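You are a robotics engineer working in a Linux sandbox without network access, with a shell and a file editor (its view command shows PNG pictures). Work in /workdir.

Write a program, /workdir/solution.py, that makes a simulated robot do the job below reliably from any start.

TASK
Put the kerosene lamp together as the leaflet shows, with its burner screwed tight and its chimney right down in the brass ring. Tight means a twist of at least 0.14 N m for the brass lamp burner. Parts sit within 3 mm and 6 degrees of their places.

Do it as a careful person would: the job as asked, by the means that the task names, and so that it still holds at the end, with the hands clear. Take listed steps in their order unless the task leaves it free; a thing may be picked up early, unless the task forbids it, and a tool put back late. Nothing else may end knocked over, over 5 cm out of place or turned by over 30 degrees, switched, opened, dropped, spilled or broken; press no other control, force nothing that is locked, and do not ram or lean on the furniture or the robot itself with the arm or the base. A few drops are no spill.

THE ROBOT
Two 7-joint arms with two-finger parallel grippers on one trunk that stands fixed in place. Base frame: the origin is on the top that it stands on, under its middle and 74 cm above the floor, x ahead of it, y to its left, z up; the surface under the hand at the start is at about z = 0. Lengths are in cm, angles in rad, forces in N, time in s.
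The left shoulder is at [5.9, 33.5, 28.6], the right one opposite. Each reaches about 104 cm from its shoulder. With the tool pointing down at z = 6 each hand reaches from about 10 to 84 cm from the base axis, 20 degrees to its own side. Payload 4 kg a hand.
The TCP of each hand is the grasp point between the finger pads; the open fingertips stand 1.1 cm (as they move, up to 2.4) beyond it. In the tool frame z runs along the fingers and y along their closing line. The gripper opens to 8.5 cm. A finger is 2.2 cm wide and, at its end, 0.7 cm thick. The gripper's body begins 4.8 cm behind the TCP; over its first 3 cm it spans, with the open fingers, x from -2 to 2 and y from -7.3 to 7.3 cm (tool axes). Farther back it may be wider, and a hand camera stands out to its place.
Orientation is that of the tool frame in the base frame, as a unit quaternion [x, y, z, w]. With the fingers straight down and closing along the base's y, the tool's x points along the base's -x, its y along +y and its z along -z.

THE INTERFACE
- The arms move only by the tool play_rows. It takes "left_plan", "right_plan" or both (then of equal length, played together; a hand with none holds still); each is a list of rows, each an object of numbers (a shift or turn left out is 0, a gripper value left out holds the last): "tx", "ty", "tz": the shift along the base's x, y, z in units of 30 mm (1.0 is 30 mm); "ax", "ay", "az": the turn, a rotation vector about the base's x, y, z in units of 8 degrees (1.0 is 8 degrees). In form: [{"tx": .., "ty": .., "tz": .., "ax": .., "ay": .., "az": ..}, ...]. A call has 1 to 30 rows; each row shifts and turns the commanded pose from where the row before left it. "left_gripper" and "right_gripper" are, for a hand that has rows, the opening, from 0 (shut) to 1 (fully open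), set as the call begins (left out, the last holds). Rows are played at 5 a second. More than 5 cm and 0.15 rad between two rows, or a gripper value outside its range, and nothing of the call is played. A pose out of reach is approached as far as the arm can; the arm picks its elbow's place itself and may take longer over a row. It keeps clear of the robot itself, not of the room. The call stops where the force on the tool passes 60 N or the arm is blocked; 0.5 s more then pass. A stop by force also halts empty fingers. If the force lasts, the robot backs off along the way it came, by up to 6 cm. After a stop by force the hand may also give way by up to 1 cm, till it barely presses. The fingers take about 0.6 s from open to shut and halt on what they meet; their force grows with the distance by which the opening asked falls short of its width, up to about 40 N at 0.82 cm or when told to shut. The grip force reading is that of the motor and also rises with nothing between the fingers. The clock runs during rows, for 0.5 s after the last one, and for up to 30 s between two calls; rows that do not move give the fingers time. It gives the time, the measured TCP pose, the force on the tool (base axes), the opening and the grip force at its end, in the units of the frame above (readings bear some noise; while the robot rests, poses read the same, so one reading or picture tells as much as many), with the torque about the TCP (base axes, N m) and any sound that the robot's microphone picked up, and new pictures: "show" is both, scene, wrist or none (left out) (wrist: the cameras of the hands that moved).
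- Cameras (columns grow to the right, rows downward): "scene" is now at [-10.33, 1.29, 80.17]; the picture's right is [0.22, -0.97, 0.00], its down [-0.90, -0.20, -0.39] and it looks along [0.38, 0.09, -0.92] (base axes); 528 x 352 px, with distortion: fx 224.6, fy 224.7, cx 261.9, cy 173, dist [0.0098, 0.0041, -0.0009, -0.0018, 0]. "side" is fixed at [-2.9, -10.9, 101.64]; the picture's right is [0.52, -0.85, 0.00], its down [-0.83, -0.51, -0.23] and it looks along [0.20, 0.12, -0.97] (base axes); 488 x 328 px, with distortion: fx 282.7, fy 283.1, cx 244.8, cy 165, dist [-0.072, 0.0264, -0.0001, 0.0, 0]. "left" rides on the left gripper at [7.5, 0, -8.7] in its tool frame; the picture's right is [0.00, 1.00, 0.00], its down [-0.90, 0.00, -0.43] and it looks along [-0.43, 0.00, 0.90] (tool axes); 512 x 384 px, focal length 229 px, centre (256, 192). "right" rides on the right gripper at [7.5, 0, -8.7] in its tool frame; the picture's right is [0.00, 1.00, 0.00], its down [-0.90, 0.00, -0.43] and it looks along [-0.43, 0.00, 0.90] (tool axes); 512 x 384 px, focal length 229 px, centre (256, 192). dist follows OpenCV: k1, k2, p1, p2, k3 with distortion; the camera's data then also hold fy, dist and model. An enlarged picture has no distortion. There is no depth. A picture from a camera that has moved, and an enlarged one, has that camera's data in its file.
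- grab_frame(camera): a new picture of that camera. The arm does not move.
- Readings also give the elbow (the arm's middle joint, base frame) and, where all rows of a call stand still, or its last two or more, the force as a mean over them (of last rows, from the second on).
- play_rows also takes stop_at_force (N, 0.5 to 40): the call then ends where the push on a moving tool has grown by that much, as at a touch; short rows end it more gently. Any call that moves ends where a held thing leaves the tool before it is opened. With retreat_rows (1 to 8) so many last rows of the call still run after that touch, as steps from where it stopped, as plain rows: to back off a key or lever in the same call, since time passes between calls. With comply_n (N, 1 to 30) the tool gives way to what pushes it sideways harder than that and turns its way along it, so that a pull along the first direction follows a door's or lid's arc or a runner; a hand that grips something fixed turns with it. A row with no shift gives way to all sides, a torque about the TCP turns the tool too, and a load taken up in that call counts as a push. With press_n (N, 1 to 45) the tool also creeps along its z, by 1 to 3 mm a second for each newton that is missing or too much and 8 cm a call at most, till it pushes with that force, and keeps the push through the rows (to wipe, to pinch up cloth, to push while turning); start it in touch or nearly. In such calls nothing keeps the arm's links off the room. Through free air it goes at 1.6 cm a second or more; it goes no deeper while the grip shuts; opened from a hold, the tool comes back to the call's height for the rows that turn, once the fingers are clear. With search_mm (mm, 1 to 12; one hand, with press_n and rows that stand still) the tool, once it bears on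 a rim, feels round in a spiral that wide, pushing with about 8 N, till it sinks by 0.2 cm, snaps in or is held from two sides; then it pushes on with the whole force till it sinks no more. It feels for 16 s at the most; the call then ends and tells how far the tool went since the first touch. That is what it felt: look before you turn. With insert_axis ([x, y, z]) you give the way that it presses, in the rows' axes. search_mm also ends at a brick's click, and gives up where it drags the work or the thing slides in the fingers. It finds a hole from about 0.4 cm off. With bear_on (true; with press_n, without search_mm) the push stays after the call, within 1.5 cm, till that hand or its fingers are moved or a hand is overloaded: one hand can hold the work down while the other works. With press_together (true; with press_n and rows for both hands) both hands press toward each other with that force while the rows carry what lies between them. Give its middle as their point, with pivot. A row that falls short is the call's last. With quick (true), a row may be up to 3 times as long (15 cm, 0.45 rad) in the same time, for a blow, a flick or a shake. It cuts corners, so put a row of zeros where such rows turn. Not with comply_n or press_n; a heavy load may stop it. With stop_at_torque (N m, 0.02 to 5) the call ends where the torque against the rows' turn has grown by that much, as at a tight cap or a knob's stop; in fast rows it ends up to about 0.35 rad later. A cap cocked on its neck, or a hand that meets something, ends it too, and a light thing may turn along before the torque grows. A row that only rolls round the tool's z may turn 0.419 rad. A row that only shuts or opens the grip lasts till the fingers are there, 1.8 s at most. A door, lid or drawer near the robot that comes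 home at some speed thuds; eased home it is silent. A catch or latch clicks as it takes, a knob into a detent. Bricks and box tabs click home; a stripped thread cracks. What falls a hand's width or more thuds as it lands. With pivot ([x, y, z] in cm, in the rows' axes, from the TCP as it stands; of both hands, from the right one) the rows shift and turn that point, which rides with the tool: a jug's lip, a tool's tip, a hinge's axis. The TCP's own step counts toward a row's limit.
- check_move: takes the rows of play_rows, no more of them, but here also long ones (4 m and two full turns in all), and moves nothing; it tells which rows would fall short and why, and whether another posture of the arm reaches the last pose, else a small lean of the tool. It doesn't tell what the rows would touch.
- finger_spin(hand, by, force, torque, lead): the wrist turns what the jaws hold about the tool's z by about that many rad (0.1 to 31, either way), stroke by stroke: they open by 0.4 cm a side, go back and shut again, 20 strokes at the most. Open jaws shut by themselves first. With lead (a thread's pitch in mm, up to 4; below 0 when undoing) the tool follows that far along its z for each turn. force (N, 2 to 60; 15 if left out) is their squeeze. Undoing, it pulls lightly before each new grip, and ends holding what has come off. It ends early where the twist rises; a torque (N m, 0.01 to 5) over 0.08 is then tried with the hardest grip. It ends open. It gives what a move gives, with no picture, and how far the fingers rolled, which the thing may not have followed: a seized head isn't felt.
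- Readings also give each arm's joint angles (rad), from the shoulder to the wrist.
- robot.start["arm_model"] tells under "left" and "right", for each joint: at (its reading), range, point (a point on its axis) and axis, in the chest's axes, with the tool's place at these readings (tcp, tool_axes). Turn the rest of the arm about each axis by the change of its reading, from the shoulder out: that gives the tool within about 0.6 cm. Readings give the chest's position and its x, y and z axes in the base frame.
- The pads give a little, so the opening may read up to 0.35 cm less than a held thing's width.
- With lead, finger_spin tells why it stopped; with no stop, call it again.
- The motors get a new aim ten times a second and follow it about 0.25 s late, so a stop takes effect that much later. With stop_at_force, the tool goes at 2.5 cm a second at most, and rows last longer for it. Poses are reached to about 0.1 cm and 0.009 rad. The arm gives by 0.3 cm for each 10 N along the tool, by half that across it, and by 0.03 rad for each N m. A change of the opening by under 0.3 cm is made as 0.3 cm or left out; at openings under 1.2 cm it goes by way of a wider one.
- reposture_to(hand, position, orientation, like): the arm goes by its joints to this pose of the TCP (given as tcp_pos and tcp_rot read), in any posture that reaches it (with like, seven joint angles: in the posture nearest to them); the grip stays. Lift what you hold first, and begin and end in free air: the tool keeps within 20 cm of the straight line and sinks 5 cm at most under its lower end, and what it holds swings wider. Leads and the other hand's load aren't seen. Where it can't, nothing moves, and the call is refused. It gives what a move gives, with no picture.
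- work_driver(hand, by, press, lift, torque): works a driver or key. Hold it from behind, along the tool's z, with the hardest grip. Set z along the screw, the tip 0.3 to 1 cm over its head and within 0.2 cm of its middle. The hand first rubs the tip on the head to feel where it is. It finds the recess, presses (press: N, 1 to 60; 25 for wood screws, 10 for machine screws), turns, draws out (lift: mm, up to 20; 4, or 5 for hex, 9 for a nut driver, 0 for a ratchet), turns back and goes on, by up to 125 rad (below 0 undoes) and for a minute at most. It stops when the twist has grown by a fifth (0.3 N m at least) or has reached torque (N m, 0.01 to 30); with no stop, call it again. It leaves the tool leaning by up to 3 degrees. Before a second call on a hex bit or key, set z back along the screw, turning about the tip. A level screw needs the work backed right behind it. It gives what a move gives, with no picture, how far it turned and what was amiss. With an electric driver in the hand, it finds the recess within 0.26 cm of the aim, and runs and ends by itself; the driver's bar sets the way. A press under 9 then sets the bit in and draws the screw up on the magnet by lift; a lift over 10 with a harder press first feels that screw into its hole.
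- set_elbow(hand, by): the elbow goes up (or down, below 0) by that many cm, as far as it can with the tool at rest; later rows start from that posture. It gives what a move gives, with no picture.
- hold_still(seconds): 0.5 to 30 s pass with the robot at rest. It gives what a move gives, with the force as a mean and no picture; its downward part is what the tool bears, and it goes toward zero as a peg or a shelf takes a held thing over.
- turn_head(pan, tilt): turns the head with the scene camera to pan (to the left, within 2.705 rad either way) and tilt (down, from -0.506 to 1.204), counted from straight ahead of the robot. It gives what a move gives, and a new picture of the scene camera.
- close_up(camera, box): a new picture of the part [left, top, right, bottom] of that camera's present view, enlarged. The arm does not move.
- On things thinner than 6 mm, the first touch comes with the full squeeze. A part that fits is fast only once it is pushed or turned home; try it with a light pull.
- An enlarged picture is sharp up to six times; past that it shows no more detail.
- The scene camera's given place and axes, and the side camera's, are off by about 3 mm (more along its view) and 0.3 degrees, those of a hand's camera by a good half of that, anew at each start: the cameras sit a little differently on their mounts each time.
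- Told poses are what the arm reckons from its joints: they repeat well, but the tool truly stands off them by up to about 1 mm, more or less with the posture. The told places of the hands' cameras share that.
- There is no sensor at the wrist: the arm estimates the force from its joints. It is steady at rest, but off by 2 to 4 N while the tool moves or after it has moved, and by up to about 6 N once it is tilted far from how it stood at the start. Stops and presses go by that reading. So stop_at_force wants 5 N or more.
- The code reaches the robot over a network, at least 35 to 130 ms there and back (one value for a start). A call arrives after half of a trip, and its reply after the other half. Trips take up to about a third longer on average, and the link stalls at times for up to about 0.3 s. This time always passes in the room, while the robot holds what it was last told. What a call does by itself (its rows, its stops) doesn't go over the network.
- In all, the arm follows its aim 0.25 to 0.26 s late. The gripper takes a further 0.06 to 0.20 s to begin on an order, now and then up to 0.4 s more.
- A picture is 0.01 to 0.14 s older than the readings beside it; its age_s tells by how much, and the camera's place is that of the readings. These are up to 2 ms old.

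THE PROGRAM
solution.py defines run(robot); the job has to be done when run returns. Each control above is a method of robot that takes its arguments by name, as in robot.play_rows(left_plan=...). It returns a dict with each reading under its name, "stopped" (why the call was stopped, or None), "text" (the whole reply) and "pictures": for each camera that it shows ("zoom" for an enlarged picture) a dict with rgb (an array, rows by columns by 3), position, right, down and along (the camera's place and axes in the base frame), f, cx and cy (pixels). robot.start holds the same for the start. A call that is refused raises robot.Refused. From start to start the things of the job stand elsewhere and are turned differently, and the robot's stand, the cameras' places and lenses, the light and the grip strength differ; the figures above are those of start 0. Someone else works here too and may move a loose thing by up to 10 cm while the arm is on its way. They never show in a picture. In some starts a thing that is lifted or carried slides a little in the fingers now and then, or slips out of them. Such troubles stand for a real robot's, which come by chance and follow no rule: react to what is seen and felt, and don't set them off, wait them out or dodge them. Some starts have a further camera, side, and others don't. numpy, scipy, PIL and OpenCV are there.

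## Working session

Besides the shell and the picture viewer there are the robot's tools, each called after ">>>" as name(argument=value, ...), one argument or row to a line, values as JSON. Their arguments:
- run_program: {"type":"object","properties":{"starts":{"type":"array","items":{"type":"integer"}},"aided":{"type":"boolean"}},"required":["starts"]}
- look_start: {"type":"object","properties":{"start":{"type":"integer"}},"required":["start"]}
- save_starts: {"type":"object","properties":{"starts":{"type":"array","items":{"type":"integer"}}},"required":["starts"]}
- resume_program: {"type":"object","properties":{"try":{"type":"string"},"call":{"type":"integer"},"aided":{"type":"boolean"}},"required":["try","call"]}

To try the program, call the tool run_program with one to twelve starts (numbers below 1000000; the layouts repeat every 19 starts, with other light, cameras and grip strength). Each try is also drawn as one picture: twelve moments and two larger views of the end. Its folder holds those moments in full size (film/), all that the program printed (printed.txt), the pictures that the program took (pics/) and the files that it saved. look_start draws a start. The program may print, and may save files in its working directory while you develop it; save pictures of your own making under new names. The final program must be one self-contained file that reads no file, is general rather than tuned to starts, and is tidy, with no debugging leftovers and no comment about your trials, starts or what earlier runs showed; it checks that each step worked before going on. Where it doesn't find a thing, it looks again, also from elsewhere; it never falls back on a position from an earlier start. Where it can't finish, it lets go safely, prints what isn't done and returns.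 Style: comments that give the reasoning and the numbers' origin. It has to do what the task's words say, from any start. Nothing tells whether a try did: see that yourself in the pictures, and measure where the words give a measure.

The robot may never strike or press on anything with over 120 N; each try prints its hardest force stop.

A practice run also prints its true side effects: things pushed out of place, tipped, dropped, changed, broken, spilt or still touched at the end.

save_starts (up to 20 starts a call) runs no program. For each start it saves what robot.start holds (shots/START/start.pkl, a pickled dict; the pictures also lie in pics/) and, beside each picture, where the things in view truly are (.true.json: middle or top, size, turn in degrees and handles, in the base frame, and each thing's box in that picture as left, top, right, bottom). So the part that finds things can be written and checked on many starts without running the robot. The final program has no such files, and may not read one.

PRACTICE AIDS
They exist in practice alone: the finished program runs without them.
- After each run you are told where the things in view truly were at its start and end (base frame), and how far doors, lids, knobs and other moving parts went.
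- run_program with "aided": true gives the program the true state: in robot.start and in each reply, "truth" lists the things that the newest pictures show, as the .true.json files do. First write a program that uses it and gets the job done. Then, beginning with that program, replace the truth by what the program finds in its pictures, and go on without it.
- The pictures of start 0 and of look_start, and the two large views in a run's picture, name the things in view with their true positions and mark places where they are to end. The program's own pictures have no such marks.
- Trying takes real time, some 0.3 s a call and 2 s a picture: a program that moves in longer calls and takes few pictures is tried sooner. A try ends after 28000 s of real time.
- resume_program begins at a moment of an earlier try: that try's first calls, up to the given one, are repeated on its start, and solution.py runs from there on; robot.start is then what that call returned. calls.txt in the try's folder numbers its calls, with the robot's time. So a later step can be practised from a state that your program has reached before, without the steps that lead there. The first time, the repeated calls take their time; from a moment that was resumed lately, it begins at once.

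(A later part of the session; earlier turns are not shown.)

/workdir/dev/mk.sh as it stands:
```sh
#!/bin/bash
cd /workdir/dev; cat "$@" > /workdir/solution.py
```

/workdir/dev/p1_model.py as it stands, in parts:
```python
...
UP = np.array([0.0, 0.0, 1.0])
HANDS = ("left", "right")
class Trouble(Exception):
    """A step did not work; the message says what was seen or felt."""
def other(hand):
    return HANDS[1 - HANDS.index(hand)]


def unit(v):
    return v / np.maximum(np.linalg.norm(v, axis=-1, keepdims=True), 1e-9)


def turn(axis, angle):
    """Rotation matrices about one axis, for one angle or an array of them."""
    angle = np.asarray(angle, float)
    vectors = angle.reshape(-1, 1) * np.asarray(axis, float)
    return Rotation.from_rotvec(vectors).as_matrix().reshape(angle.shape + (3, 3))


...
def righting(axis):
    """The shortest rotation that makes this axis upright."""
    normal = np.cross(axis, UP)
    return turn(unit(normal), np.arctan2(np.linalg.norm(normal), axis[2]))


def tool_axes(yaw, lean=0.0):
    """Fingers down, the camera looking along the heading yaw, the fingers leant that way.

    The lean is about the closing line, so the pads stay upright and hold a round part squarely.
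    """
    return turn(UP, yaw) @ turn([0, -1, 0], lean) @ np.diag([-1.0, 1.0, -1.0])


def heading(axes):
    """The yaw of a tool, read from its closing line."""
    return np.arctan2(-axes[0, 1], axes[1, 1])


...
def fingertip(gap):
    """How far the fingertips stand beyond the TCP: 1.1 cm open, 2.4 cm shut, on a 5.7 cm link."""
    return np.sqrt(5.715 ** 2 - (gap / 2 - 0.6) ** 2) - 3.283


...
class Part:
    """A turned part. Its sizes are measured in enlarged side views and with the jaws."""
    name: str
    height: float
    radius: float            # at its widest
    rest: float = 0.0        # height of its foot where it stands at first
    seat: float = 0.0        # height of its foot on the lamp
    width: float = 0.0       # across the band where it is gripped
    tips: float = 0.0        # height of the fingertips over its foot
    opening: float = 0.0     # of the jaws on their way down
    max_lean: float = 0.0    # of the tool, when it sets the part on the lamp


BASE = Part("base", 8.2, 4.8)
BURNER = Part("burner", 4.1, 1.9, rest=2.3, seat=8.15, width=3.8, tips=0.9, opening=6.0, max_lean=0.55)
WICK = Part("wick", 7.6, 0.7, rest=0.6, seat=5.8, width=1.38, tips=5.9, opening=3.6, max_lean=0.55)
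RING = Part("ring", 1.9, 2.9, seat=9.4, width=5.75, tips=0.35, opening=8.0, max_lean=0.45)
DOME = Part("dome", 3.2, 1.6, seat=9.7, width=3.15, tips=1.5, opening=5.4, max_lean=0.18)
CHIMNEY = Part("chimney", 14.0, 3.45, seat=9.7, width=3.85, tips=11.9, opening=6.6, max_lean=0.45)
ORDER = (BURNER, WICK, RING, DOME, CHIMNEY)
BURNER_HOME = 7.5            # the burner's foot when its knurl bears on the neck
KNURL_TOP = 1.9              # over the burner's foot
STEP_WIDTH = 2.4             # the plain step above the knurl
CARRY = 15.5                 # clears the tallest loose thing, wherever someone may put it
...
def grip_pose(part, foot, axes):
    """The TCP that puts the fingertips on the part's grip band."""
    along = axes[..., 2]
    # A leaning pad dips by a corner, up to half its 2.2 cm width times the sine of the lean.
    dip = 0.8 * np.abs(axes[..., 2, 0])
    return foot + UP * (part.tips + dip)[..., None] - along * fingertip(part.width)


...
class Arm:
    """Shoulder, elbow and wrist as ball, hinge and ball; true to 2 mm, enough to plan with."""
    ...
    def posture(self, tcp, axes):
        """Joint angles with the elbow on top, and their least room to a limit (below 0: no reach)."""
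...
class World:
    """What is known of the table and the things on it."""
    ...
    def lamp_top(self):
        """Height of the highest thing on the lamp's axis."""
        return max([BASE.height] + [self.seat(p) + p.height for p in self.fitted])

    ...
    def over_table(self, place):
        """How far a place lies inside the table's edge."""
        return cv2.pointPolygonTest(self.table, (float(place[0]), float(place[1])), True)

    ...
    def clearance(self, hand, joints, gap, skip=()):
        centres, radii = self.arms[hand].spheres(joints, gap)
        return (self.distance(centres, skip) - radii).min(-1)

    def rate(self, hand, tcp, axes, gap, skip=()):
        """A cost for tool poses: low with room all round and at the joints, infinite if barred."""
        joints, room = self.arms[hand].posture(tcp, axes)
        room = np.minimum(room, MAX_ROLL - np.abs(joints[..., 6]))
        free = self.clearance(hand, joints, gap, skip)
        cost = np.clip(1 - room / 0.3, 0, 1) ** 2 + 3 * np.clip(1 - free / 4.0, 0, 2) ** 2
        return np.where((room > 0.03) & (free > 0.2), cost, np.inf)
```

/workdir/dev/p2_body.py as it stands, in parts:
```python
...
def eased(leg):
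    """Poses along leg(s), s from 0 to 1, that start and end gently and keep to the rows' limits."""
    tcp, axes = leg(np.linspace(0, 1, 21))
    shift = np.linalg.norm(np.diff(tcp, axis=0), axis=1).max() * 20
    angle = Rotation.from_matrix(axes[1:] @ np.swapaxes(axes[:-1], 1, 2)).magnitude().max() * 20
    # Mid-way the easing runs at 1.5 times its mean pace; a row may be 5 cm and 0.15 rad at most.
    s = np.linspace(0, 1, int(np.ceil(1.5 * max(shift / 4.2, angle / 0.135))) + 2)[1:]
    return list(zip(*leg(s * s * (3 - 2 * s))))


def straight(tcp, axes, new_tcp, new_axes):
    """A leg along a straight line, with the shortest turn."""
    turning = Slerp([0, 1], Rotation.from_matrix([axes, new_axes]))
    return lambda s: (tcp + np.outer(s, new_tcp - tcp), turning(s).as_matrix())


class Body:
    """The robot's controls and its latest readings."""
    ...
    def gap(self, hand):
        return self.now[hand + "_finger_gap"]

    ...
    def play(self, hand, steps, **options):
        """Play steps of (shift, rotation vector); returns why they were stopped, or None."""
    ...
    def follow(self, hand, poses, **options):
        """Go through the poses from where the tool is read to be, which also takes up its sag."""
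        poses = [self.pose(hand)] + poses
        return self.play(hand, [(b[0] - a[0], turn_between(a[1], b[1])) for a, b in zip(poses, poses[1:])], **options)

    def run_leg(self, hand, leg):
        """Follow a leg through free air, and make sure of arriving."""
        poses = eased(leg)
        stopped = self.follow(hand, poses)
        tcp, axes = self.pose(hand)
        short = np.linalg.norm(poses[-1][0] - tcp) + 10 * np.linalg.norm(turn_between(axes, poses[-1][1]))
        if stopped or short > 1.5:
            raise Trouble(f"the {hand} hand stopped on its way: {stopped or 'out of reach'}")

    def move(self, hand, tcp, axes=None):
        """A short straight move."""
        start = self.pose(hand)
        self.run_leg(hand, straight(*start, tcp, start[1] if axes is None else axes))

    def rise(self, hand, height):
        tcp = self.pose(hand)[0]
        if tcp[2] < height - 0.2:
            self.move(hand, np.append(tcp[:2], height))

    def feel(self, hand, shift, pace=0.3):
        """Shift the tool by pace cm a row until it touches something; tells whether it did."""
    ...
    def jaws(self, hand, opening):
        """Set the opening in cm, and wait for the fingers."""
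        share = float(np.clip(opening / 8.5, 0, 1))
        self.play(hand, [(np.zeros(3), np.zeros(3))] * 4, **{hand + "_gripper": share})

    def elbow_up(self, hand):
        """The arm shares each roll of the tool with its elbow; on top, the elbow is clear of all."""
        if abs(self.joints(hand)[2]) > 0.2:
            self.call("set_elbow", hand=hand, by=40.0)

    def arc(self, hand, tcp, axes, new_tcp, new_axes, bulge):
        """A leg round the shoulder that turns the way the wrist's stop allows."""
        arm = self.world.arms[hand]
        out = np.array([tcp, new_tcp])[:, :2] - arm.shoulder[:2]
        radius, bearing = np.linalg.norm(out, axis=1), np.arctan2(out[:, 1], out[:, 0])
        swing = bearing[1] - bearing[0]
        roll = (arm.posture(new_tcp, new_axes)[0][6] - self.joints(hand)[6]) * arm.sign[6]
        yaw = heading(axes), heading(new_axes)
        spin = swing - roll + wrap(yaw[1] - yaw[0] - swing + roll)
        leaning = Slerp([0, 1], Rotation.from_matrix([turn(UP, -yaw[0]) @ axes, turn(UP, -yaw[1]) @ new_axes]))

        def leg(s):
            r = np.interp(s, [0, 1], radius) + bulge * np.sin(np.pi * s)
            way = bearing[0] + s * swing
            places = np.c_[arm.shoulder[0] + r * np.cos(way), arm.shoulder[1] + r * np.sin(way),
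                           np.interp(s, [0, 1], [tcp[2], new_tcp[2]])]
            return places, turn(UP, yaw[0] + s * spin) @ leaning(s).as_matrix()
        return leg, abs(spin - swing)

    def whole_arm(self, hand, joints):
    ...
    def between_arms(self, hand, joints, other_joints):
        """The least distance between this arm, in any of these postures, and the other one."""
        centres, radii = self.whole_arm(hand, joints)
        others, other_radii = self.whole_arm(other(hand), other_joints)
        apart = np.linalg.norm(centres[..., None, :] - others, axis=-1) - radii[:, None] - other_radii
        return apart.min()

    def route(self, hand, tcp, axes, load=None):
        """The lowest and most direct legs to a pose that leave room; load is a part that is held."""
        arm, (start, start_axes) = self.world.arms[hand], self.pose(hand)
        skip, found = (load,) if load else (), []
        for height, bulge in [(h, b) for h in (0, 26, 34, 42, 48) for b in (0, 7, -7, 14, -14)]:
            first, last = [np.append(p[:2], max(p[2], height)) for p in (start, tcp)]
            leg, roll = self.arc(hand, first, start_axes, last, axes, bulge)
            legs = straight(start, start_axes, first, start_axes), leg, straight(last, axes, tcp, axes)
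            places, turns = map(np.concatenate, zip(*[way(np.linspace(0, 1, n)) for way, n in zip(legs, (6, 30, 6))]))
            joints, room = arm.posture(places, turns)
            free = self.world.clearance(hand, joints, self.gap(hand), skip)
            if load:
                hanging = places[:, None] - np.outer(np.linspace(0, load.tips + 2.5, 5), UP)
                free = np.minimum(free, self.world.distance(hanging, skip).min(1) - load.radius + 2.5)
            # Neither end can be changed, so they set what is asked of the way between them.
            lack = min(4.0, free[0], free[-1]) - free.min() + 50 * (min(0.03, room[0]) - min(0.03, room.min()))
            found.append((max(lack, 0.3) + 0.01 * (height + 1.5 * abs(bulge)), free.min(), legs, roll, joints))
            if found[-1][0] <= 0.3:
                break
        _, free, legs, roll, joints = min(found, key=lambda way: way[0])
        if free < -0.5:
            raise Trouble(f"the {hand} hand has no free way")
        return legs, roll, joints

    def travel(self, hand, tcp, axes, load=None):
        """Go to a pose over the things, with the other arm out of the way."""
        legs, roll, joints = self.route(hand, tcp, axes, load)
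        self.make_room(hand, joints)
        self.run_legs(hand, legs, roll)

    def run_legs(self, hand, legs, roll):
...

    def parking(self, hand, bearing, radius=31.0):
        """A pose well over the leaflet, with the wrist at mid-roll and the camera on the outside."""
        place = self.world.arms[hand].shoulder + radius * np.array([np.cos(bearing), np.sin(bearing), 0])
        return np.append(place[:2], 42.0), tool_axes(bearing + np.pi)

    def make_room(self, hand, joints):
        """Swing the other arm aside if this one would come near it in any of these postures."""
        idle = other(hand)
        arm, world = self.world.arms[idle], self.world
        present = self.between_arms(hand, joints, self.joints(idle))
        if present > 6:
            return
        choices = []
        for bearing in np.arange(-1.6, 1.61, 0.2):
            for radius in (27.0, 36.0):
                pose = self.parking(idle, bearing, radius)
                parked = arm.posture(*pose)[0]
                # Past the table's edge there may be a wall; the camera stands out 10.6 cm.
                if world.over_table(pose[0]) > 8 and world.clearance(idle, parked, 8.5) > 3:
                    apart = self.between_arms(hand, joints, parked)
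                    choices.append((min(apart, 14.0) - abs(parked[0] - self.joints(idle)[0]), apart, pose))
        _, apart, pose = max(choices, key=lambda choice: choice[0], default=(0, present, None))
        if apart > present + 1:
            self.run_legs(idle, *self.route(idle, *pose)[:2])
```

```bash
cd /workdir; python3 - <<'E'
s=open('dev/p2_body.py').read()
a=s.index('    def elbow_up'); b=s.index('    def arc(')
s=s[:a]+s[b:]
s=s.replace("        return leg, abs(spin - swing)\n","        return leg\n")
s=s.replace('''            leg, roll = self.arc(hand, first, start_axes, last, axes, bulge)
            legs = straight(start, start_axes, first, start_axes), leg, straight(last, axes, tcp, axes)
''','''            legs = (straight(start, start_axes, first, start_axes),
                    self.arc(hand, first, start_axes, last, axes, bulge), straight(last, axes, tcp, axes))
''')
s=s.replace("free.min(), legs, roll, joints))","free.min(), legs, joints))").replace("_, free, legs, roll, joints = min","_, free, legs, joints = min").replace("        return legs, roll, joints\n","        return legs, joints\n")
a=s.index('    def travel'); b=s.index('    def parking(')
s=s[:a]+'''    def travel(self, hand, tcp, axes, load=None, ask_room=True):
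        """Go to a pose over the things, with the other arm out of the way."""
        legs, joints = self.route(hand, tcp, axes, load)
        if ask_room:
            self.make_room(hand, joints)
        for leg in legs:
            self.run_leg(hand, leg)

'''+s[b:]
s=s.replace('''            self.run_legs(idle, *self.route(idle, *pose)[:2])
''','''            self.travel(idle, *pose, ask_room=False)
''')
s=s.replace('''        poses = eased(leg)
        stopped''','''        poses = eased(leg)
        if not poses:
            return
        stopped''')
s=s.replace('''    # Mid-way the easing''','''    if shift < 0.01 and angle < 0.001:
        return []
    # Mid-way the easing''')
a=s.index('    def make_room')
s=s[:a]+'''    def park_choices(self, hand):
        """Parking poses that are safe, each with its joint angles."""
        for bearing in np.arange(-1.6, 1.61, 0.2):
            for radius in (27.0, 35.0):
                pose = self.parking(hand, bearing, radius)
                joints = self.world.arms[hand].posture(*pose)[0]
                # Past the table's edge there may be a wall; the camera stands out by 10.6 cm.
                if self.world.over_table(pose[0]) > 8 and self.world.clearance(hand, joints, 8.5) > 3:
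                    yield pose, joints

    def park(self, hand):
        """Take an empty hand up in front of its shoulder."""
        pose, joints = min(self.park_choices(hand), key=lambda choice: abs(choice[1][0]) + abs(choice[1][1]))
        self.travel(hand, *pose)
        # The arm drifts from the planned posture as it works. Here the upper arm stands upright,
        # so it turns back on the spot.
        if abs(self.joints(hand)[2]) > 0.4:
            try:
                self.call("reposture_to", hand=hand, position=pose[0].tolist(), like=joints.tolist(),
                          orientation=Rotation.from_matrix(pose[1]).as_quat().tolist())
            except self.robot.Refused:
                pass  # the drifted posture will do

    def make_room(self, hand, joints):
        """Swing the other arm aside if this one would come near it in any of these postures."""
        idle = other(hand)
        present = self.between_arms(hand, joints, self.joints(idle))
        if present > 6:
            return
        choices = [(self.between_arms(hand, joints, parked), parked, pose) for pose, parked in self.park_choices(idle)]
        apart, _, pose = max(choices, key=lambda choice: min(choice[0], 14.0) - abs(choice[1][0]))
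        if apart > present + 1:
            self.travel(idle, *pose, ask_room=False)
'''
open('dev/p2_body.py','w').write(s)
s=open('dev/p1_model.py').read()
s=s.replace('''    max_lean: float = 0.0    # of the tool, when it sets the part on the lamp
''','''    max_lean: float = 0.0    # of the tool, when it sets the part on the lamp
    drop: float = -0.1       # how far over its seat it is let go
''')
s=s.replace('''DOME = Part("dome", 3.2, 1.6, seat=9.7, width=3.15, tips=1.5, opening=5.4, max_lean=0.18)''','''# The dome is held on its straight skirt, and let go before the fingers get into the ring.
DOME = Part("dome", 3.2, 1.6, seat=9.7, width=3.15, tips=1.25, opening=5.4, max_lean=0.18, drop=0.4)''')
open('dev/p1_model.py','w').write(s)
E
cat > dev/p4_job.py <<'E'


# ---------------------------------------------------------------- the job

YAWS = np.linspace(-np.pi, np.pi, 24, endpoint=False)
LEANS = (0.0, 0.09, -0.09, 0.18, -0.18, 0.3, -0.3, 0.45, -0.45, 0.55, -0.55)
PRESS = 13.0                 # holds the lamp on the table by friction, up to about 0.3 N m


def hover(tcp, axes, tips):
    """The TCP straight over this one with the fingertips at the given height."""
    return np.concatenate([tcp[..., :2], tips - 2.4 * axes[..., 2:, 2]], -1)


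class Job:
    def __init__(self, robot):
        self.world = World({hand: Arm(robot.start, hand) for hand in HANDS})
        self.body = Body(robot, self.world)
        self.eyes = Eyes(self.body, self.world)
        self.tight = False

    def over_lamp(self, part, axes, foot_in_tool):
        """TCPs for a held part: to look at the lamp from, over the lamp, and on its seat."""
        lamp = self.world.foot[BASE]
        seat = lamp + UP * part.seat - axes @ foot_in_tool
        above = seat + UP * (max(CARRY, self.world.lamp_top() + 2) - part.seat)
        # Stand back so that the lamp's top shows 17 degrees up the picture, clear of the load.
        camera, sight = above + axes @ CAMERA_MOUNT, axes @ unit(np.array([-0.15, 0.0, 1.0]))
        seen = camera + sight * ((part.seat + 1 - camera[..., 2]) / sight[..., 2])[..., None]
        return above + (lamp - seen) * [1, 1, 0], above, seat

    def best_place(self, hand, part, upright, foot_in_tool):
        """The cost and the axes of the best heading for a tool that holds the part upright."""
        axes = turn(UP, YAWS) @ upright
        cost = sum(self.world.rate(hand, tcp, axes, part.opening, (part, BASE))
                   for tcp in self.over_lamp(part, axes, foot_in_tool)) / 2 + 0.02 * np.abs(YAWS)
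        return cost.min(), axes[cost.argmin()]

    def plan(self, part):
        """The hand and the tool axes with which the part is best taken and set on the lamp."""
        foot, choices = self.world.foot[part], []
        for hand in HANDS:
            for lean in (lean for lean in LEANS if abs(lean) <= part.max_lean):
                axes = tool_axes(YAWS, lean)
                tcp = grip_pose(part, foot, axes)
                cost = self.world.rate(hand, tcp, axes, part.opening, (part,))
                cost += self.world.rate(hand, tcp + UP * (CARRY - foot[2]), axes, part.opening, (part,))
                cost += 0.05 * np.abs(self.world.arms[hand].posture(tcp, axes)[0][:, 6])
                best = cost.argmin()
                place, _ = self.best_place(hand, part, axes[best], (foot - tcp[best]) @ axes[best])
                far = np.linalg.norm((foot - self.world.arms[hand].shoulder)[:2]) / 100
                choices.append((cost[best] + place + 4 * abs(lean) + far, hand, axes[best]))
        cost, hand, axes = min(choices, key=lambda choice: choice[0])
        if not np.isfinite(cost):
            raise Trouble(f"no hand can take the {part.name} to the lamp")
        return hand, axes

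    def pick(self, part):
        """Take the part and lift it; returns the hand, and the part's foot in its tool frame."""
        body, world = self.body, self.world
        hand, axes = self.plan(part)
        body.jaws(hand, part.opening)
        foot = world.foot[part]
        top = foot[2] + part.height
        body.travel(hand, hover(grip_pose(part, foot, axes), axes, max(CARRY, top + 4)), axes)
        # Look on arriving and again from close by: the part may have been moved meanwhile.
        for close in (False, True):
            if close:
                body.move(hand, hover(grip_pose(part, foot, axes), axes, top + 0.8), axes)
            foot = self.eyes.standing(hand, part)
        tcp = grip_pose(part, foot, axes)
        body.move(hand, np.append(tcp[:2], body.pose(hand)[0][2]), axes)
        if body.feel(hand, tcp - body.pose(hand)[0], 0.5):
            raise Trouble(f"the fingers met something beside the {part.name}")
        body.jaws(hand, 0)
        self.check_grip(hand, part)
        tcp, axes = body.pose(hand)
        body.move(hand, tcp + UP * max(CARRY - foot[2], 4))
        self.check_grip(hand, part)
        return hand, (foot - tcp) @ axes

    def check_grip(self, hand, part):
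        if abs(self.body.gap(hand) - part.width) > 0.5:
            raise Trouble(f"the jaws stand at {self.body.gap(hand):.1f} cm, so they don't hold the {part.name}")

    def set_on_lamp(self, hand, part, foot_in_tool):
        body, world = self.body, self.world
        _, axes = self.best_place(hand, part, body.pose(hand)[1], foot_in_tool)
        body.travel(hand, self.over_lamp(part, axes, foot_in_tool)[0], axes, part)
        self.check_grip(hand, part)
        # One camera measures both lamp and load from one pose, so the error of its mount cancels.
        self.eyes.lamp(hand)
        tcp, axes = body.pose(hand)
        foot, axis = self.eyes.held(hand, part, tcp + axes @ foot_in_tool)
        foot_in_tool, axes = (foot - tcp) @ axes, righting(axis) @ axes
        _, above, seat = self.over_lamp(part, axes, foot_in_tool)
        body.move(hand, above, axes)
        body.move(hand, seat + UP * (world.lamp_top() + 0.8 - part.seat), axes)
        body.feel(hand, seat + UP * part.drop - body.pose(hand)[0], 0.25)
        high = body.pose(hand)[0][2] - seat[2]
        print(part.name, "set down", round(high, 2))
        if high > max(part.drop, 0) + 0.3:
            raise Trouble(f"the {part.name} stops {high:.1f} cm over its seat")
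        body.jaws(hand, part.opening)
        world.foot[part] = world.foot[BASE] + UP * part.seat
        world.fitted.append(part)
        body.rise(hand, hover(*body.pose(hand), max(CARRY, world.lamp_top() + 2))[2])
        self.eyes.seated(hand, part)

    def strokes(self):
        """The hand, first heading and angle of the longest free stroke round the lamp's axis."""
        yaws, choices = np.arange(-np.pi, np.pi + 3.1, 0.1), []
        axes = tool_axes(yaws)
        tcp = self.world.foot[BASE] + UP * (BURNER_HOME + KNURL_TOP + fingertip(STEP_WIDTH)) + 0 * axes[:, 0]
        for hand in HANDS:
            cost = self.world.rate(hand, tcp, axes, 4.0, (BASE,))
            cost += 0.1 * self.world.arms[hand].posture(tcp, axes)[0][:, 6] ** 2
            for count in (31, 21, 11):
                worst = np.lib.stride_tricks.sliding_window_view(cost, count).max(1)
                choices.append((worst.min() - 0.05 * count, hand, yaws[worst.argmin() + count - 1], 0.1 * (count - 1)))
        cost, hand, yaw, angle = min(choices)
        if not np.isfinite(cost):
            raise Trouble("no hand has room to turn the burner")
        return hand, yaw, angle

    def screw(self):
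        body, world = self.body, self.world
        hand, yaw, angle = self.strokes()
        axes = tool_axes(yaw)
        body.jaws(hand, 4.4)
        body.travel(hand, hover(world.foot[BASE], axes, CARRY), axes)
        self.eyes.lamp(hand)
        tcp = world.foot[BASE] + UP * (BURNER.seat + KNURL_TOP + fingertip(STEP_WIDTH) + 0.15)
        body.move(hand, tcp + UP * 2.5, axes)
        body.feel(hand, tcp - body.pose(hand)[0], 0.5)
        turned = 0.0
        while turned < 32:
            body.jaws(hand, 0)
            body.play(hand, [(np.zeros(3), np.zeros(3))] * 6, press_n=PRESS)
            self.note(hand, "pressed", turned)
            stopped = body.play(hand, [(np.zeros(3), -0.1 * UP)] * round(angle / 0.1), press_n=PRESS, stop_at_torque=0.2)
            turned += (yaw - heading(body.pose(hand)[1]) + 0.5) % (2 * np.pi) - 0.5
            self.note(hand, stopped, turned)
            body.jaws(hand, 4.4)
            tcp[2] = body.pose(hand)[0][2] + 0.6
            body.move(hand, tcp)
            body.run_leg(hand, straight(*body.pose(hand), tcp, axes))
            if stopped and turned > 12:
                break
        for k in range(3):
            body.jaws(hand, 0)
            body.play(hand, [(np.zeros(3), np.zeros(3))] * 6, press_n=PRESS)
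            self.note(hand, "pressed", turned)
            stopped = body.play(hand, [(np.zeros(3), -0.03 * UP)] * 15, press_n=PRESS + 3 * k, stop_at_torque=0.4)
            self.note(hand, stopped, turned)
            body.jaws(hand, 4.4)
            body.move(hand, tcp, axes)
            self.note(hand, "open", turned)
        body.rise(hand, CARRY + 2.4)
        world.foot[BURNER][2] = BURNER_HOME
        self.tight = True
        self.eyes.lamp(hand)
        return hand

    def fit(self, part):
        for attempt in range(4):
            try:
                hand, foot_in_tool = self.pick(part)
                self.set_on_lamp(hand, part, foot_in_tool)
                return hand
            except Trouble as trouble:
                print(f"{part.name}: {trouble}")
                self.recover(part)
        raise Trouble(f"the {part.name} is not on the lamp")

    def recover(self, part):
        for hand in HANDS:
            if self.body.gap(hand) < 8:
                self.body.jaws(hand, part.opening)
            self.body.rise(hand, 28)
        self.eyes.survey()

    def do(self):
        for hand in HANDS:
            self.body.rise(hand, 42)
        self.eyes.room()
        for hand in sorted(HANDS, key=lambda hand: abs(self.body.pose(hand)[0][1])):
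            self.body.park(hand)
        self.eyes.survey()
        for part in ORDER:
            hand = self.fit(part)
            if part is BURNER:
                self.body.park(hand)
                hand = self.screw()
            self.body.park(hand)


def run(robot):
    job = Job(robot)
    try:
        job.do()
    except Trouble as trouble:
        print("Not done:", trouble)
E
cat > dev/fake_eyes.py <<'E'

import pickle
CAMERA_MOUNT=np.array([7.5,0,-8.7])
NAMES={BASE:'green lamp base',BURNER:'brass lamp burner',WICK:'lamp wick',RING:'brass chimney ring',DOME:'steel flame dome',CHIMNEY:'glass lamp chimney'}
np.set_printoptions(precision=2,suppress=True,linewidth=200)
class Eyes:
    def __init__(s,body,world):
        s.b,s.w=body,world; s.T={}; s.log=[]; s.seen(body.robot.start); s.first=dict(s.T)
        oc=body.call
        def call(c,**a):
            r=oc(c,**a); s.seen(r); s.calls.append((c,{k:(len(v) if 'plan' in k else v) for k,v in a.items()},{k:v for k,v in r.items() if k not in('pictures',)})); return r
        s.calls=[]; body.call=call; s.head=body.robot.start['pictures']['scene']
    def seen(s,r):
        for t in r.get('truth',[]): s.T[t['name']]=t
    def tfoot(s,part):
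        t=s.T[NAMES[part]];c=np.array(t['centre'],float)
        if part is BASE: c[:2]+=1.7*np.array([np.cos(np.radians(t['yaw'])),np.sin(np.radians(t['yaw']))])
        c[2]-=part.height/2
        return c
    def shot(s,cam,box,**meta):
        r=s.b.call('close_up',camera=cam,box=[int(round(x)) for x in box])
        m=dict(meta,cam=cam,pic=r['pictures']['zoom'],truth=dict(s.T),now={k:v for k,v in s.b.now.items() if k not in('pictures','truth','arm_model','text')},fitted=[p.name for p in s.w.fitted])
        s.log.append(m); s.save()
    def save(s): pickle.dump((s.log,s.calls),open('log.pkl','wb'))
    def zoom(s,hand,P,half,**meta):
        tcp,ax=s.b.pose(hand); v=(P-tcp)@ax-CAMERA_MOUNT
        z=v@[-.43,0,.903];u=256+229*v[1]/z;w=192+229*(v@[-.903,0,-.43])/z
        hh=np.clip(229*half/z,32,192);hw=hh*4/3
        u=np.clip(u,hw,512-hw);w=np.clip(w,hh,384-hh)
        s.shot(hand,[u-hw,w-hh,u+hw,w+hh],**meta)
    def room(s):
        s.head=s.b.call('turn_head',pan=0.0,tilt=1.2)['pictures']['scene']
        s.shot('scene',[0,0,528,352],kind='room')
        im=s.log[-1]['pic'];rgb=im['rgb'].astype(float)
        m=((rgb[...,2]>1.35*rgb[...,0])&(rgb[...,2]>rgb[...,1]*1.1)&(rgb[...,2]>70)).astype('u1')
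        m=cv2.morphologyEx(m,cv2.MORPH_OPEN,np.ones((5,5)));n,l,st,_=cv2.connectedComponentsWithStats(m)
        v,u=np.nonzero(l==1+st[1:,4].argmax())
        d=np.outer((u-im['cx'])/im['f'],im['right'])+np.outer((v-im['cy'])/im['f'],im['down'])+im['along']
        P=im['position']-d*(im['position'][2]/d[:,2:]);s.w.table=cv2.convexHull(P[:,:2].astype('f4'))
        t=s.T['leaflet'];s.w.leaflet=(t['centre'][0],t['centre'][1],np.radians(t['yaw']+90))
    def survey(s):
        if not s.w.foot:
            s.shot('scene',[0,0,528,352],kind='wide')
            for l in (44,176,308):
                for t in (70,160): s.shot('scene',[l,t,l+176,t+117],kind='tile')
            for h in HANDS:
                s.shot(h,[0,0,512,384],kind='wide')
                for l in (0,256): s.shot(h,[l,20,l+256,212],kind='tile')
        else:
            s.shot('scene',[0,0,528,352],kind='wide'); print('  resurvey',s.brief())
        for p in (BASE,)+ORDER: s.w.foot[p]=s.tfoot(p)
        for p in (BURNER,WICK):
            if p not in s.w.fitted: s.w.holder[p]=s.w.foot[p].copy()
    def brief(s,parts=None): return [(p.name,s.T[NAMES[p]]['centre'],s.T[NAMES[p]]['tilt']) for p in parts or NAMES if NAMES[p] in s.T]
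    def standing(s,hand,part):
        g=s.w.foot[part];s.zoom(hand,g+UP*part.height*.6,part.radius+part.height*.2+1.3,kind='standing',part=part.name,guess=g.copy())
        f=s.tfoot(part)
        if np.linalg.norm(f-g)>1.2 or s.T[NAMES[part]]['tilt']>10:
            s.shot(hand,[0,0,512,384],kind='lost',part=part.name); raise Trouble(f'MOVED {g} {f} tcp {s.b.pose(hand)[0]} {s.brief([part])}')
        s.w.foot[part]=f; return f
    def lamp(s,hand):
        g=s.w.foot[BASE];top=max([8.2]+[p.seat+1.5 for p in s.w.fitted])
        s.zoom(hand,g+UP*top,4.0 if RING in s.w.fitted else 3.0,kind='lamp',guess=g.copy())
        f=s.tfoot(BASE)
        if np.linalg.norm(f-g)>0.6: print('  LAMP MOVED',g,f)
        s.w.foot[BASE]=f
    def held(s,hand,part,g):
        s.zoom(hand,g+UP*part.height*.6,part.radius+part.height*.25+.6,kind='held',part=part.name,guess=g.copy())
        f=s.tfoot(part); t=s.T[NAMES[part]]['tilt']
        if np.linalg.norm(f-g)>0.2 or t>1: print('  SLID',part.name,f-g,t)
        return f,UP
    def seated(s,hand,part):
        g=s.w.foot[part];s.zoom(hand,g+UP*part.height*.6,part.radius+part.height*.2+1.3,kind='seated',part=part.name,guess=g.copy())
        print('  seated',part.name,hand,s.tfoot(part)-s.tfoot(BASE)-UP*part.seat,s.T[NAMES[part]]['tilt'],'lean %.2f'%np.arccos(-s.b.pose(hand)[1][2,2]))
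E
cat > dev/hooks.py <<'E'

def note(self,hand,tag,turned):
    n=self.body.now;T=self.eyes.T;b,u=T[NAMES[BASE]],T[NAMES[BURNER]]
    print('   ',str(tag)[:12],'%.1f'%turned,'z',n[hand+'_tcp_pos'][2],'gap',n[hand+'_finger_gap'],'Fz',n[hand+'_force'][2],'Tz',n[hand+'_torque'][2],'base',b['yaw'],'rel',(u['yaw']-b['yaw'])%360,u['centre'])
Job.note=note
E
dev/mk.sh p1_model.py p2_body.py fake_eyes.py p4_job.py hooks.py
```

```text
(no output)
```

>>> run_program(
  starts=[13],
  aided=true,
)

```text
start 13: the program ran to its end; ended at 344 s after 178 calls; force stops 0; side effects: none; picture: runs/012_start13/film.png
truly, at the start (base frame, cm): green lamp base middle [21.9, -0.8, 4.1], turned 10.0 degrees; lamp wick middle [25.1, 22.6, 4.4], turned -123.0 degrees; brass chimney ring middle [9.2, -22.9, 1.0], turned -25.0 degrees; steel flame dome middle [35.8, 2.9, 1.6], turned 113.0 degrees; glass lamp chimney middle [25.1, -29.5, 7.0], turned 11.0 degrees; brass lamp burner middle [28.3, 27.6, 4.4], turned -123.0 degrees; leaflet middle [53.8, 6.1, 13.3], turned -80.0 degrees
truly, at the end (base frame, cm): green lamp base middle [22.0, -0.9, 4.1], turned 10.0 degrees; lamp wick middle [23.7, -0.7, 9.8], turned -120.0 degrees; brass chimney ring middle [23.6, -0.6, 10.5], turned -24.0 degrees; steel flame dome middle [23.6, -0.6, 11.5], turned 113.0 degrees; glass lamp chimney middle [23.6, -0.5, 16.9], turned 11.0 degrees; brass lamp burner middle [23.7, -0.6, 9.7], turned -176.0 degrees; wooden parts holder middle [26.7, 25.1, 1.5], turned -122.0 degrees; leaflet middle [53.8, 6.1, 13.3], turned -80.0 degrees
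  SLID burner [-0.08  0.07 -0.39] 1
burner set down -0.06
  seated burner right [-0.07  0.   -0.  ] 0 lean 0.01
    pressed 0.0 z 12.58 gap 2.4 Fz 13.6 Tz -0.04 base 10.0 rel 229.0 [23.6, -0.6, 10.2]
    None 3.0 z 12.4 gap 2.35 Fz 10.6 Tz 0.11 base 10.0 rel 60.0 [23.6, -0.6, 10.1]
    pressed 3.0 z 13.26 gap 1.48 Fz 12.9 Tz 0.01 base 10.0 rel 59.0 [23.6, -0.6, 10.1]
    None 6.0 z 13.15 gap 1.48 Fz 13.1 Tz 0.14 base 10.0 rel 247.0 [23.6, -0.6, 10.0]
    pressed 6.0 z 13.72 gap 1.48 Fz 12.7 Tz -0.02 base 10.0 rel 248.0 [23.7, -0.6, 10.0]
    None 9.0 z 13.49 gap 1.4 Fz 12.2 Tz -0.03 base 10.0 rel 90.0 [23.6, -0.6, 9.9]
    pressed 9.0 z 13.94 gap 1.4 Fz 14.0 Tz 0.08 base 10.0 rel 83.0 [23.6, -0.6, 9.9]
    None 12.0 z 13.8 gap 1.4 Fz 11.6 Tz -0.14 base 10.0 rel 271.0 [23.6, -0.6, 9.8]
    pressed 12.0 z 14.22 gap 0.0 Fz 14.2 Tz -0.1 base 10.0 rel 271.0 [23.6, -0.6, 9.8]
    stopped in r 12.3 z 14.22 gap 0.0 Fz 0.6 Tz 0.19 base 10.0 rel 251.0 [23.6, -0.6, 9.8]
    pressed 12.3 z 14.21 gap 0.0 Fz 12.8 Tz 0.08 base 10.0 rel 251.0 [23.7, -0.6, 9.8]
    None 12.3 z 14.19 gap 0.0 Fz 12.8 Tz -0.01 base 10.0 rel 225.0 [23.7, -0.6, 9.8]
    open 12.3 z 14.25 gap 4.39 Fz -2.0 Tz 0.01 base 10.0 rel 225.0 [23.7, -0.6, 9.8]
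    pressed 12.3 z 14.18 gap 0.0 Fz 13.6 Tz -0.06 base 10.0 rel 225.0 [23.7, -0.6, 9.8]
    None 12.3 z 14.16 gap 0.0 Fz 17.4 Tz 0.07 base 10.0 rel 199.0 [23.7, -0.6, 9.7]
    open 12.3 z 14.03 gap 4.39 Fz -1.6 Tz -0.03 base 10.0 rel 200.0 [23.7, -0.6, 9.7]
    pressed 12.3 z 14.19 gap 0.0 Fz 12.7 Tz -0.02 base 10.0 rel 200.0 [23.6, -0.6, 9.7]
    None 12.3 z 14.17 gap 0.0 Fz 19.9 Tz -0.1 base 10.0 rel 174.0 [23.6, -0.6, 9.7]
    open 12.3 z 13.9 gap 4.39 Fz -0.4 Tz -0.14 base 10.0 rel 174.0 [23.6, -0.6, 9.7]
wick set down 0.19
  seated wick right [ 0.03 -0.1   0.2 ] 0 lean 0.00
ring set down 0.17
  seated ring left [0.03 0.   0.15] 0 lean 0.31
dome set down 0.39
  seated dome left [0.03 0.   0.2 ] 0 lean 0.00
chimney set down 0.18
  seated chimney right [-0.07  0.1   0.2 ] 0 lean 0.09
```

```bash
cd /workdir/runs/012_start13; ls -l --time-style=full-iso pics/*.png | awk '{print $7,$9}' | cut -c1-8,19- | tr '\n' ' '; ls -l --time-style=full-iso . | awk '{print $7,$9}'; awk '{printf "%s:%s:%s ",$1,$2,substr($4,1,4)}' calls.txt; nproc; uptime
```

```text
00:00:00 pics/000_left.png 00:00:00 pics/000_right.png 00:00:00 pics/000_scene.png 00:00:00 pics/000_side.png 00:00:00 pics/003_scene.png 00:00:00 pics/004_zoom.png 00:00:00 pics/012_zoom.png 00:00:00 pics/014_zoom.png 00:00:00 pics/015_zoom.png 00:00:00 pics/016_zoom.png 00:00:00 pics/017_zoom.png 00:00:00 pics/018_zoom.png 00:00:00 pics/019_zoom.png 00:00:00 pics/020_zoom.png 00:00:00 pics/021_zoom.png 00:00:00 pics/022_zoom.png 00:00:00 pics/023_zoom.png 00:00:00 pics/024_zoom.png 00:00:00 pics/025_zoom.png 00:00:00 pics/031_zoom.png 00:00:00 pics/033_zoom.png 00:00:00 pics/041_zoom.png 00:00:00 pics/042_zoom.png 00:00:00 pics/049_zoom.png 00:00:00 pics/055_zoom.png 00:00:00 pics/122_zoom.png 00:00:00 pics/127_zoom.png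 00:00:00 pics/129_zoom.png 00:00:00 pics/136_zoom.png 00:00:00 pics/137_zoom.png 00:00:00 pics/144_zoom.png 00:00:00 pics/150_zoom.png 00:00:00 pics/152_zoom.png 00:00:00 pics/158_zoom.png 00:00:00 pics/159_zoom.png 00:00:00 pics/166_zoom.png 00:00:00 pics/171_zoom.png 00:00:00 pics/173_zoom.png 00:00:00 pics/180_zoom.png 00:00:00 pics/181_zoom.png 00:00:00 pics/187_zoom.png 00:00:00 pics/193_zoom.png 00:00:00 pics/195_zoom.png 00:00:00 pics/201_zoom.png 00:00:00 pics/202_zoom.png 00:00:00 pics/209_zoom.png  
00:00:00.000000000 calls.txt
08:32:05.109414196 film
00:00:00.000000000 film.png
08:30:52.669411140 log.pkl
08:30:52.646612304 pics
08:30:52.673411140 printed.txt
08:12:21.076693018 solution.py
1:1.2:play 2:3.1:play 3:4.3:turn 4:4.3:clos 5:10.9:play 6:12.7:play 7:19.3:play 8:21.0:play 9:24.3:repo 10:24.3:clos 11:24.4:clos 12:24.4:clos 13:24.5:clos 14:24.6:clos 15:24.7:clos 16:24.7:clos 17:24.8:clos 18:24.9:clos 19:24.9:clos 20:25.0:clos 21:25.1:clos 22:25.2:clos 23:27.0:play 24:29.0:play 25:35.6:play 26:36.6:play 27:36.6:clos 28:38.0:play 29:38.1:clos 30:39.0:play 31:41.4:play 32:43.2:play 33:45.1:play 34:48.5:play 35:48.5:clos 36:48.6:clos 37:49.8:play 38:51.2:play 39:52.5:play 40:54.3:play 41:55.7:play 42:55.7:clos 43:59.9:play 44:61.7:play 45:66.9:play 46:66.9:clos 47:68.1:play 48:69.7:play 49:71.3:play 50:73.0:play 51:82.0:play 52:84.0:play 53:85.0:play 54:91.5:play 55:93.1:play 56:94.9:play 57:96.6:play 58:104.4:play 59:106.6:play 60:107.5:play 61:114.1:play 62:115.7:play 63:117.5:play 64:119.2:play 65:127.0:play 66:129.2:play 67:130.2:play 68:136.8:play 69:138.3:play 70:140.1:play 71:141.9:play 72:148.5:play 73:150.7:play 74:151.7:play 75:158.3:play 76:159.8:play 77:161.6:play 78:163.4:play 79:165.4:play 80:167.1:play 81:168.1:play 82:169.7:play 83:171.4:play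 84:173.2:play 85:176.8:play 86:178.9:play 87:180.7:play 88:182.5:play 89:184.2:play 90:187.8:play 91:190.1:play 92:192.0:play 93:193.8:play 94:195.6:play 95:199.1:play 96:201.7:play 97:203.7:play 98:204.8:play 99:204.9:clos 100:209.3:play 101:211.2:play 102:217.9:play 103:217.9:clos 104:219.3:play 105:219.4:clos 106:220.4:play 107:222.0:play 108:223.7:play 109:225.7:play 110:228.5:play 111:228.5:clos 112:228.6:clos 113:229.8:play 114:230.8:play 115:237.5:play 116:239.2:play 117:240.4:play 118:240.5:clos 119:244.7:play 120:246.5:play 121:253.1:play 122:254.3:play 123:254.3:clos 124:256.3:play 125:256.4:clos 126:257.3:play 127:259.1:play 128:260.9:play 129:262.9:play 130:265.5:play 131:265.5:clos 132:265.6:clos 133:266.8:play 134:267.8:play 135:272.7:play 136:274.4:play 137:275.8:play 138:275.9:clos 139:280.1:play 140:281.9:play 141:285.6:play 142:285.7:clos 143:287.5:play 144:287.6:clos 145:288.6:play 146:290.4:play 147:292.1:play 148:294.1:play 149:298.7:play 150:298.8:clos 151:298.9:clos 152:300.1:play 153:301.0:play 154:305.0:play 155:306.8:play 156:307.9:play 157:308.0:clos 158:312.4:play 159:314.4:repo 160:316.3:play 161:319.0:play 162:319.1:clos 163:320.3:play 164:320.4:clos 165:321.4:play 166:323.2:play 167:325.0:play 168:327.0:play 169:330.5:play 170:330.6:clos 171:330.7:clos 172:331.7:play 173:332.6:play 174:337.0:play 175:339.0:play 176:340.2:play 177:340.3:clos 178:344.3:play 2
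 08:32:27 up  2:29,  0 users,  load average: 0.04, 0.03, 0.00
```

View /workdir/runs/012_start13/film.png

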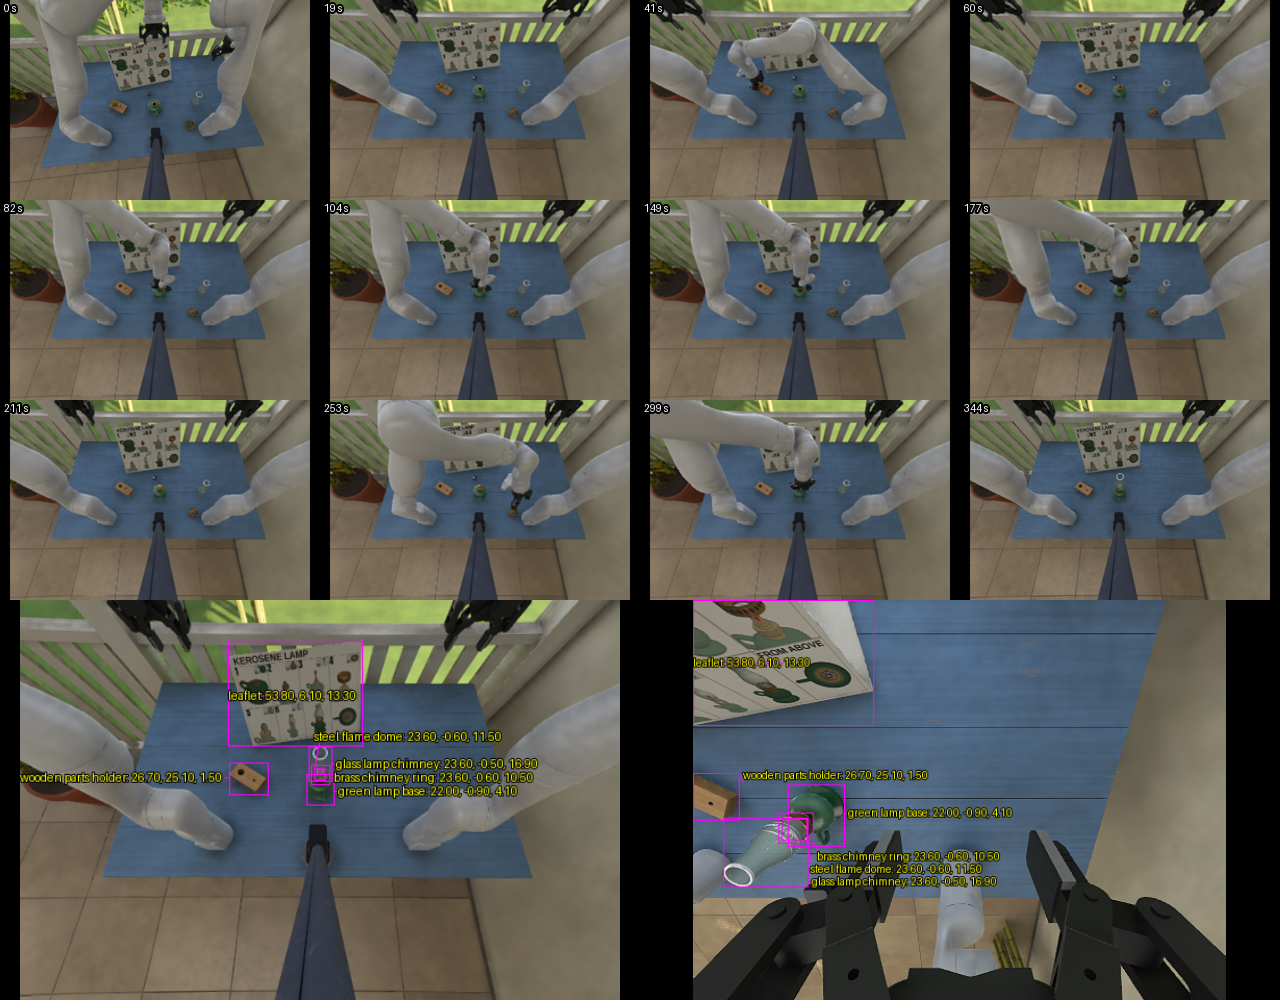

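```bash
cd /workdir; python3 - <<'E'
s=open('dev/p4_job.py').read()
a=s.index('        turned = 0.0\n'); b=s.index('        body.rise(hand, CARRY + 2.4)')
s=s[:a]+'''        turned, still = 0.0, (np.zeros(3), np.zeros(3))
        grip = {hand + "_gripper": 0.0}
        extra = 0
        while turned < 32 and extra < 4:
            pace = 0.2 if turned < 12 else 0.1
            if extra:
                stopped = body.play(hand, [still] * 5 + [(np.zeros(3), -0.04 * UP)] * 10, press_n=PRESS, **grip)
                extra += 1
            else:
                count = min(25, round(angle / pace))
                stopped = body.play(hand, [still] * 5 + [(np.zeros(3), -pace * UP)] * count, press_n=PRESS, stop_at_torque=0.25, **grip)
            stroke = (yaw - heading(body.pose(hand)[1]) + 0.5) % (2 * np.pi) - 0.5
            turned += stroke
            self.note(hand, stopped, turned)
            tcp[2] = body.pose(hand)[0][2] + 0.15
            if turned > 12:
                body.jaws(hand, 3.0)
                self.note(hand, "open", turned)
            if not extra and turned > 15 and (stopped or turned > 24):
                extra = 1
            count = int(stroke / 0.3) + 1
            body.play(hand, [(UP * 0.25, np.zeros(3))] * 2 + [still] * 2 + [(np.zeros(3), UP * stroke / count)] * count, **{hand + "_gripper": 4.4 / 8.5})
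            body.follow(hand, [(tcp, axes)])
'''+s[b:]
s=s.replace('''                self.body.park(hand)
                hand = self.screw()''','''                hand = self.screw()''')
open('dev/p4_job.py','w').write(s)
s=open('dev/fake_eyes.py').read()
s=s.replace("import pickle","import pickle,time").replace("r=oc(c,**a); s.seen(r);","t=time.time(); r=oc(c,**a); r['wall']=(t,time.time()); s.seen(r);")
open('dev/fake_eyes.py','w').write(s)
s=open('dev/hooks.py').read()
s=s.replace("str(tag)[:12]","str(tag)[-14:]")
open('dev/hooks.py','w').write(s)
E
dev/mk.sh p1_model.py p2_body.py fake_eyes.py p4_job.py hooks.py
```

```text
(no output)
```

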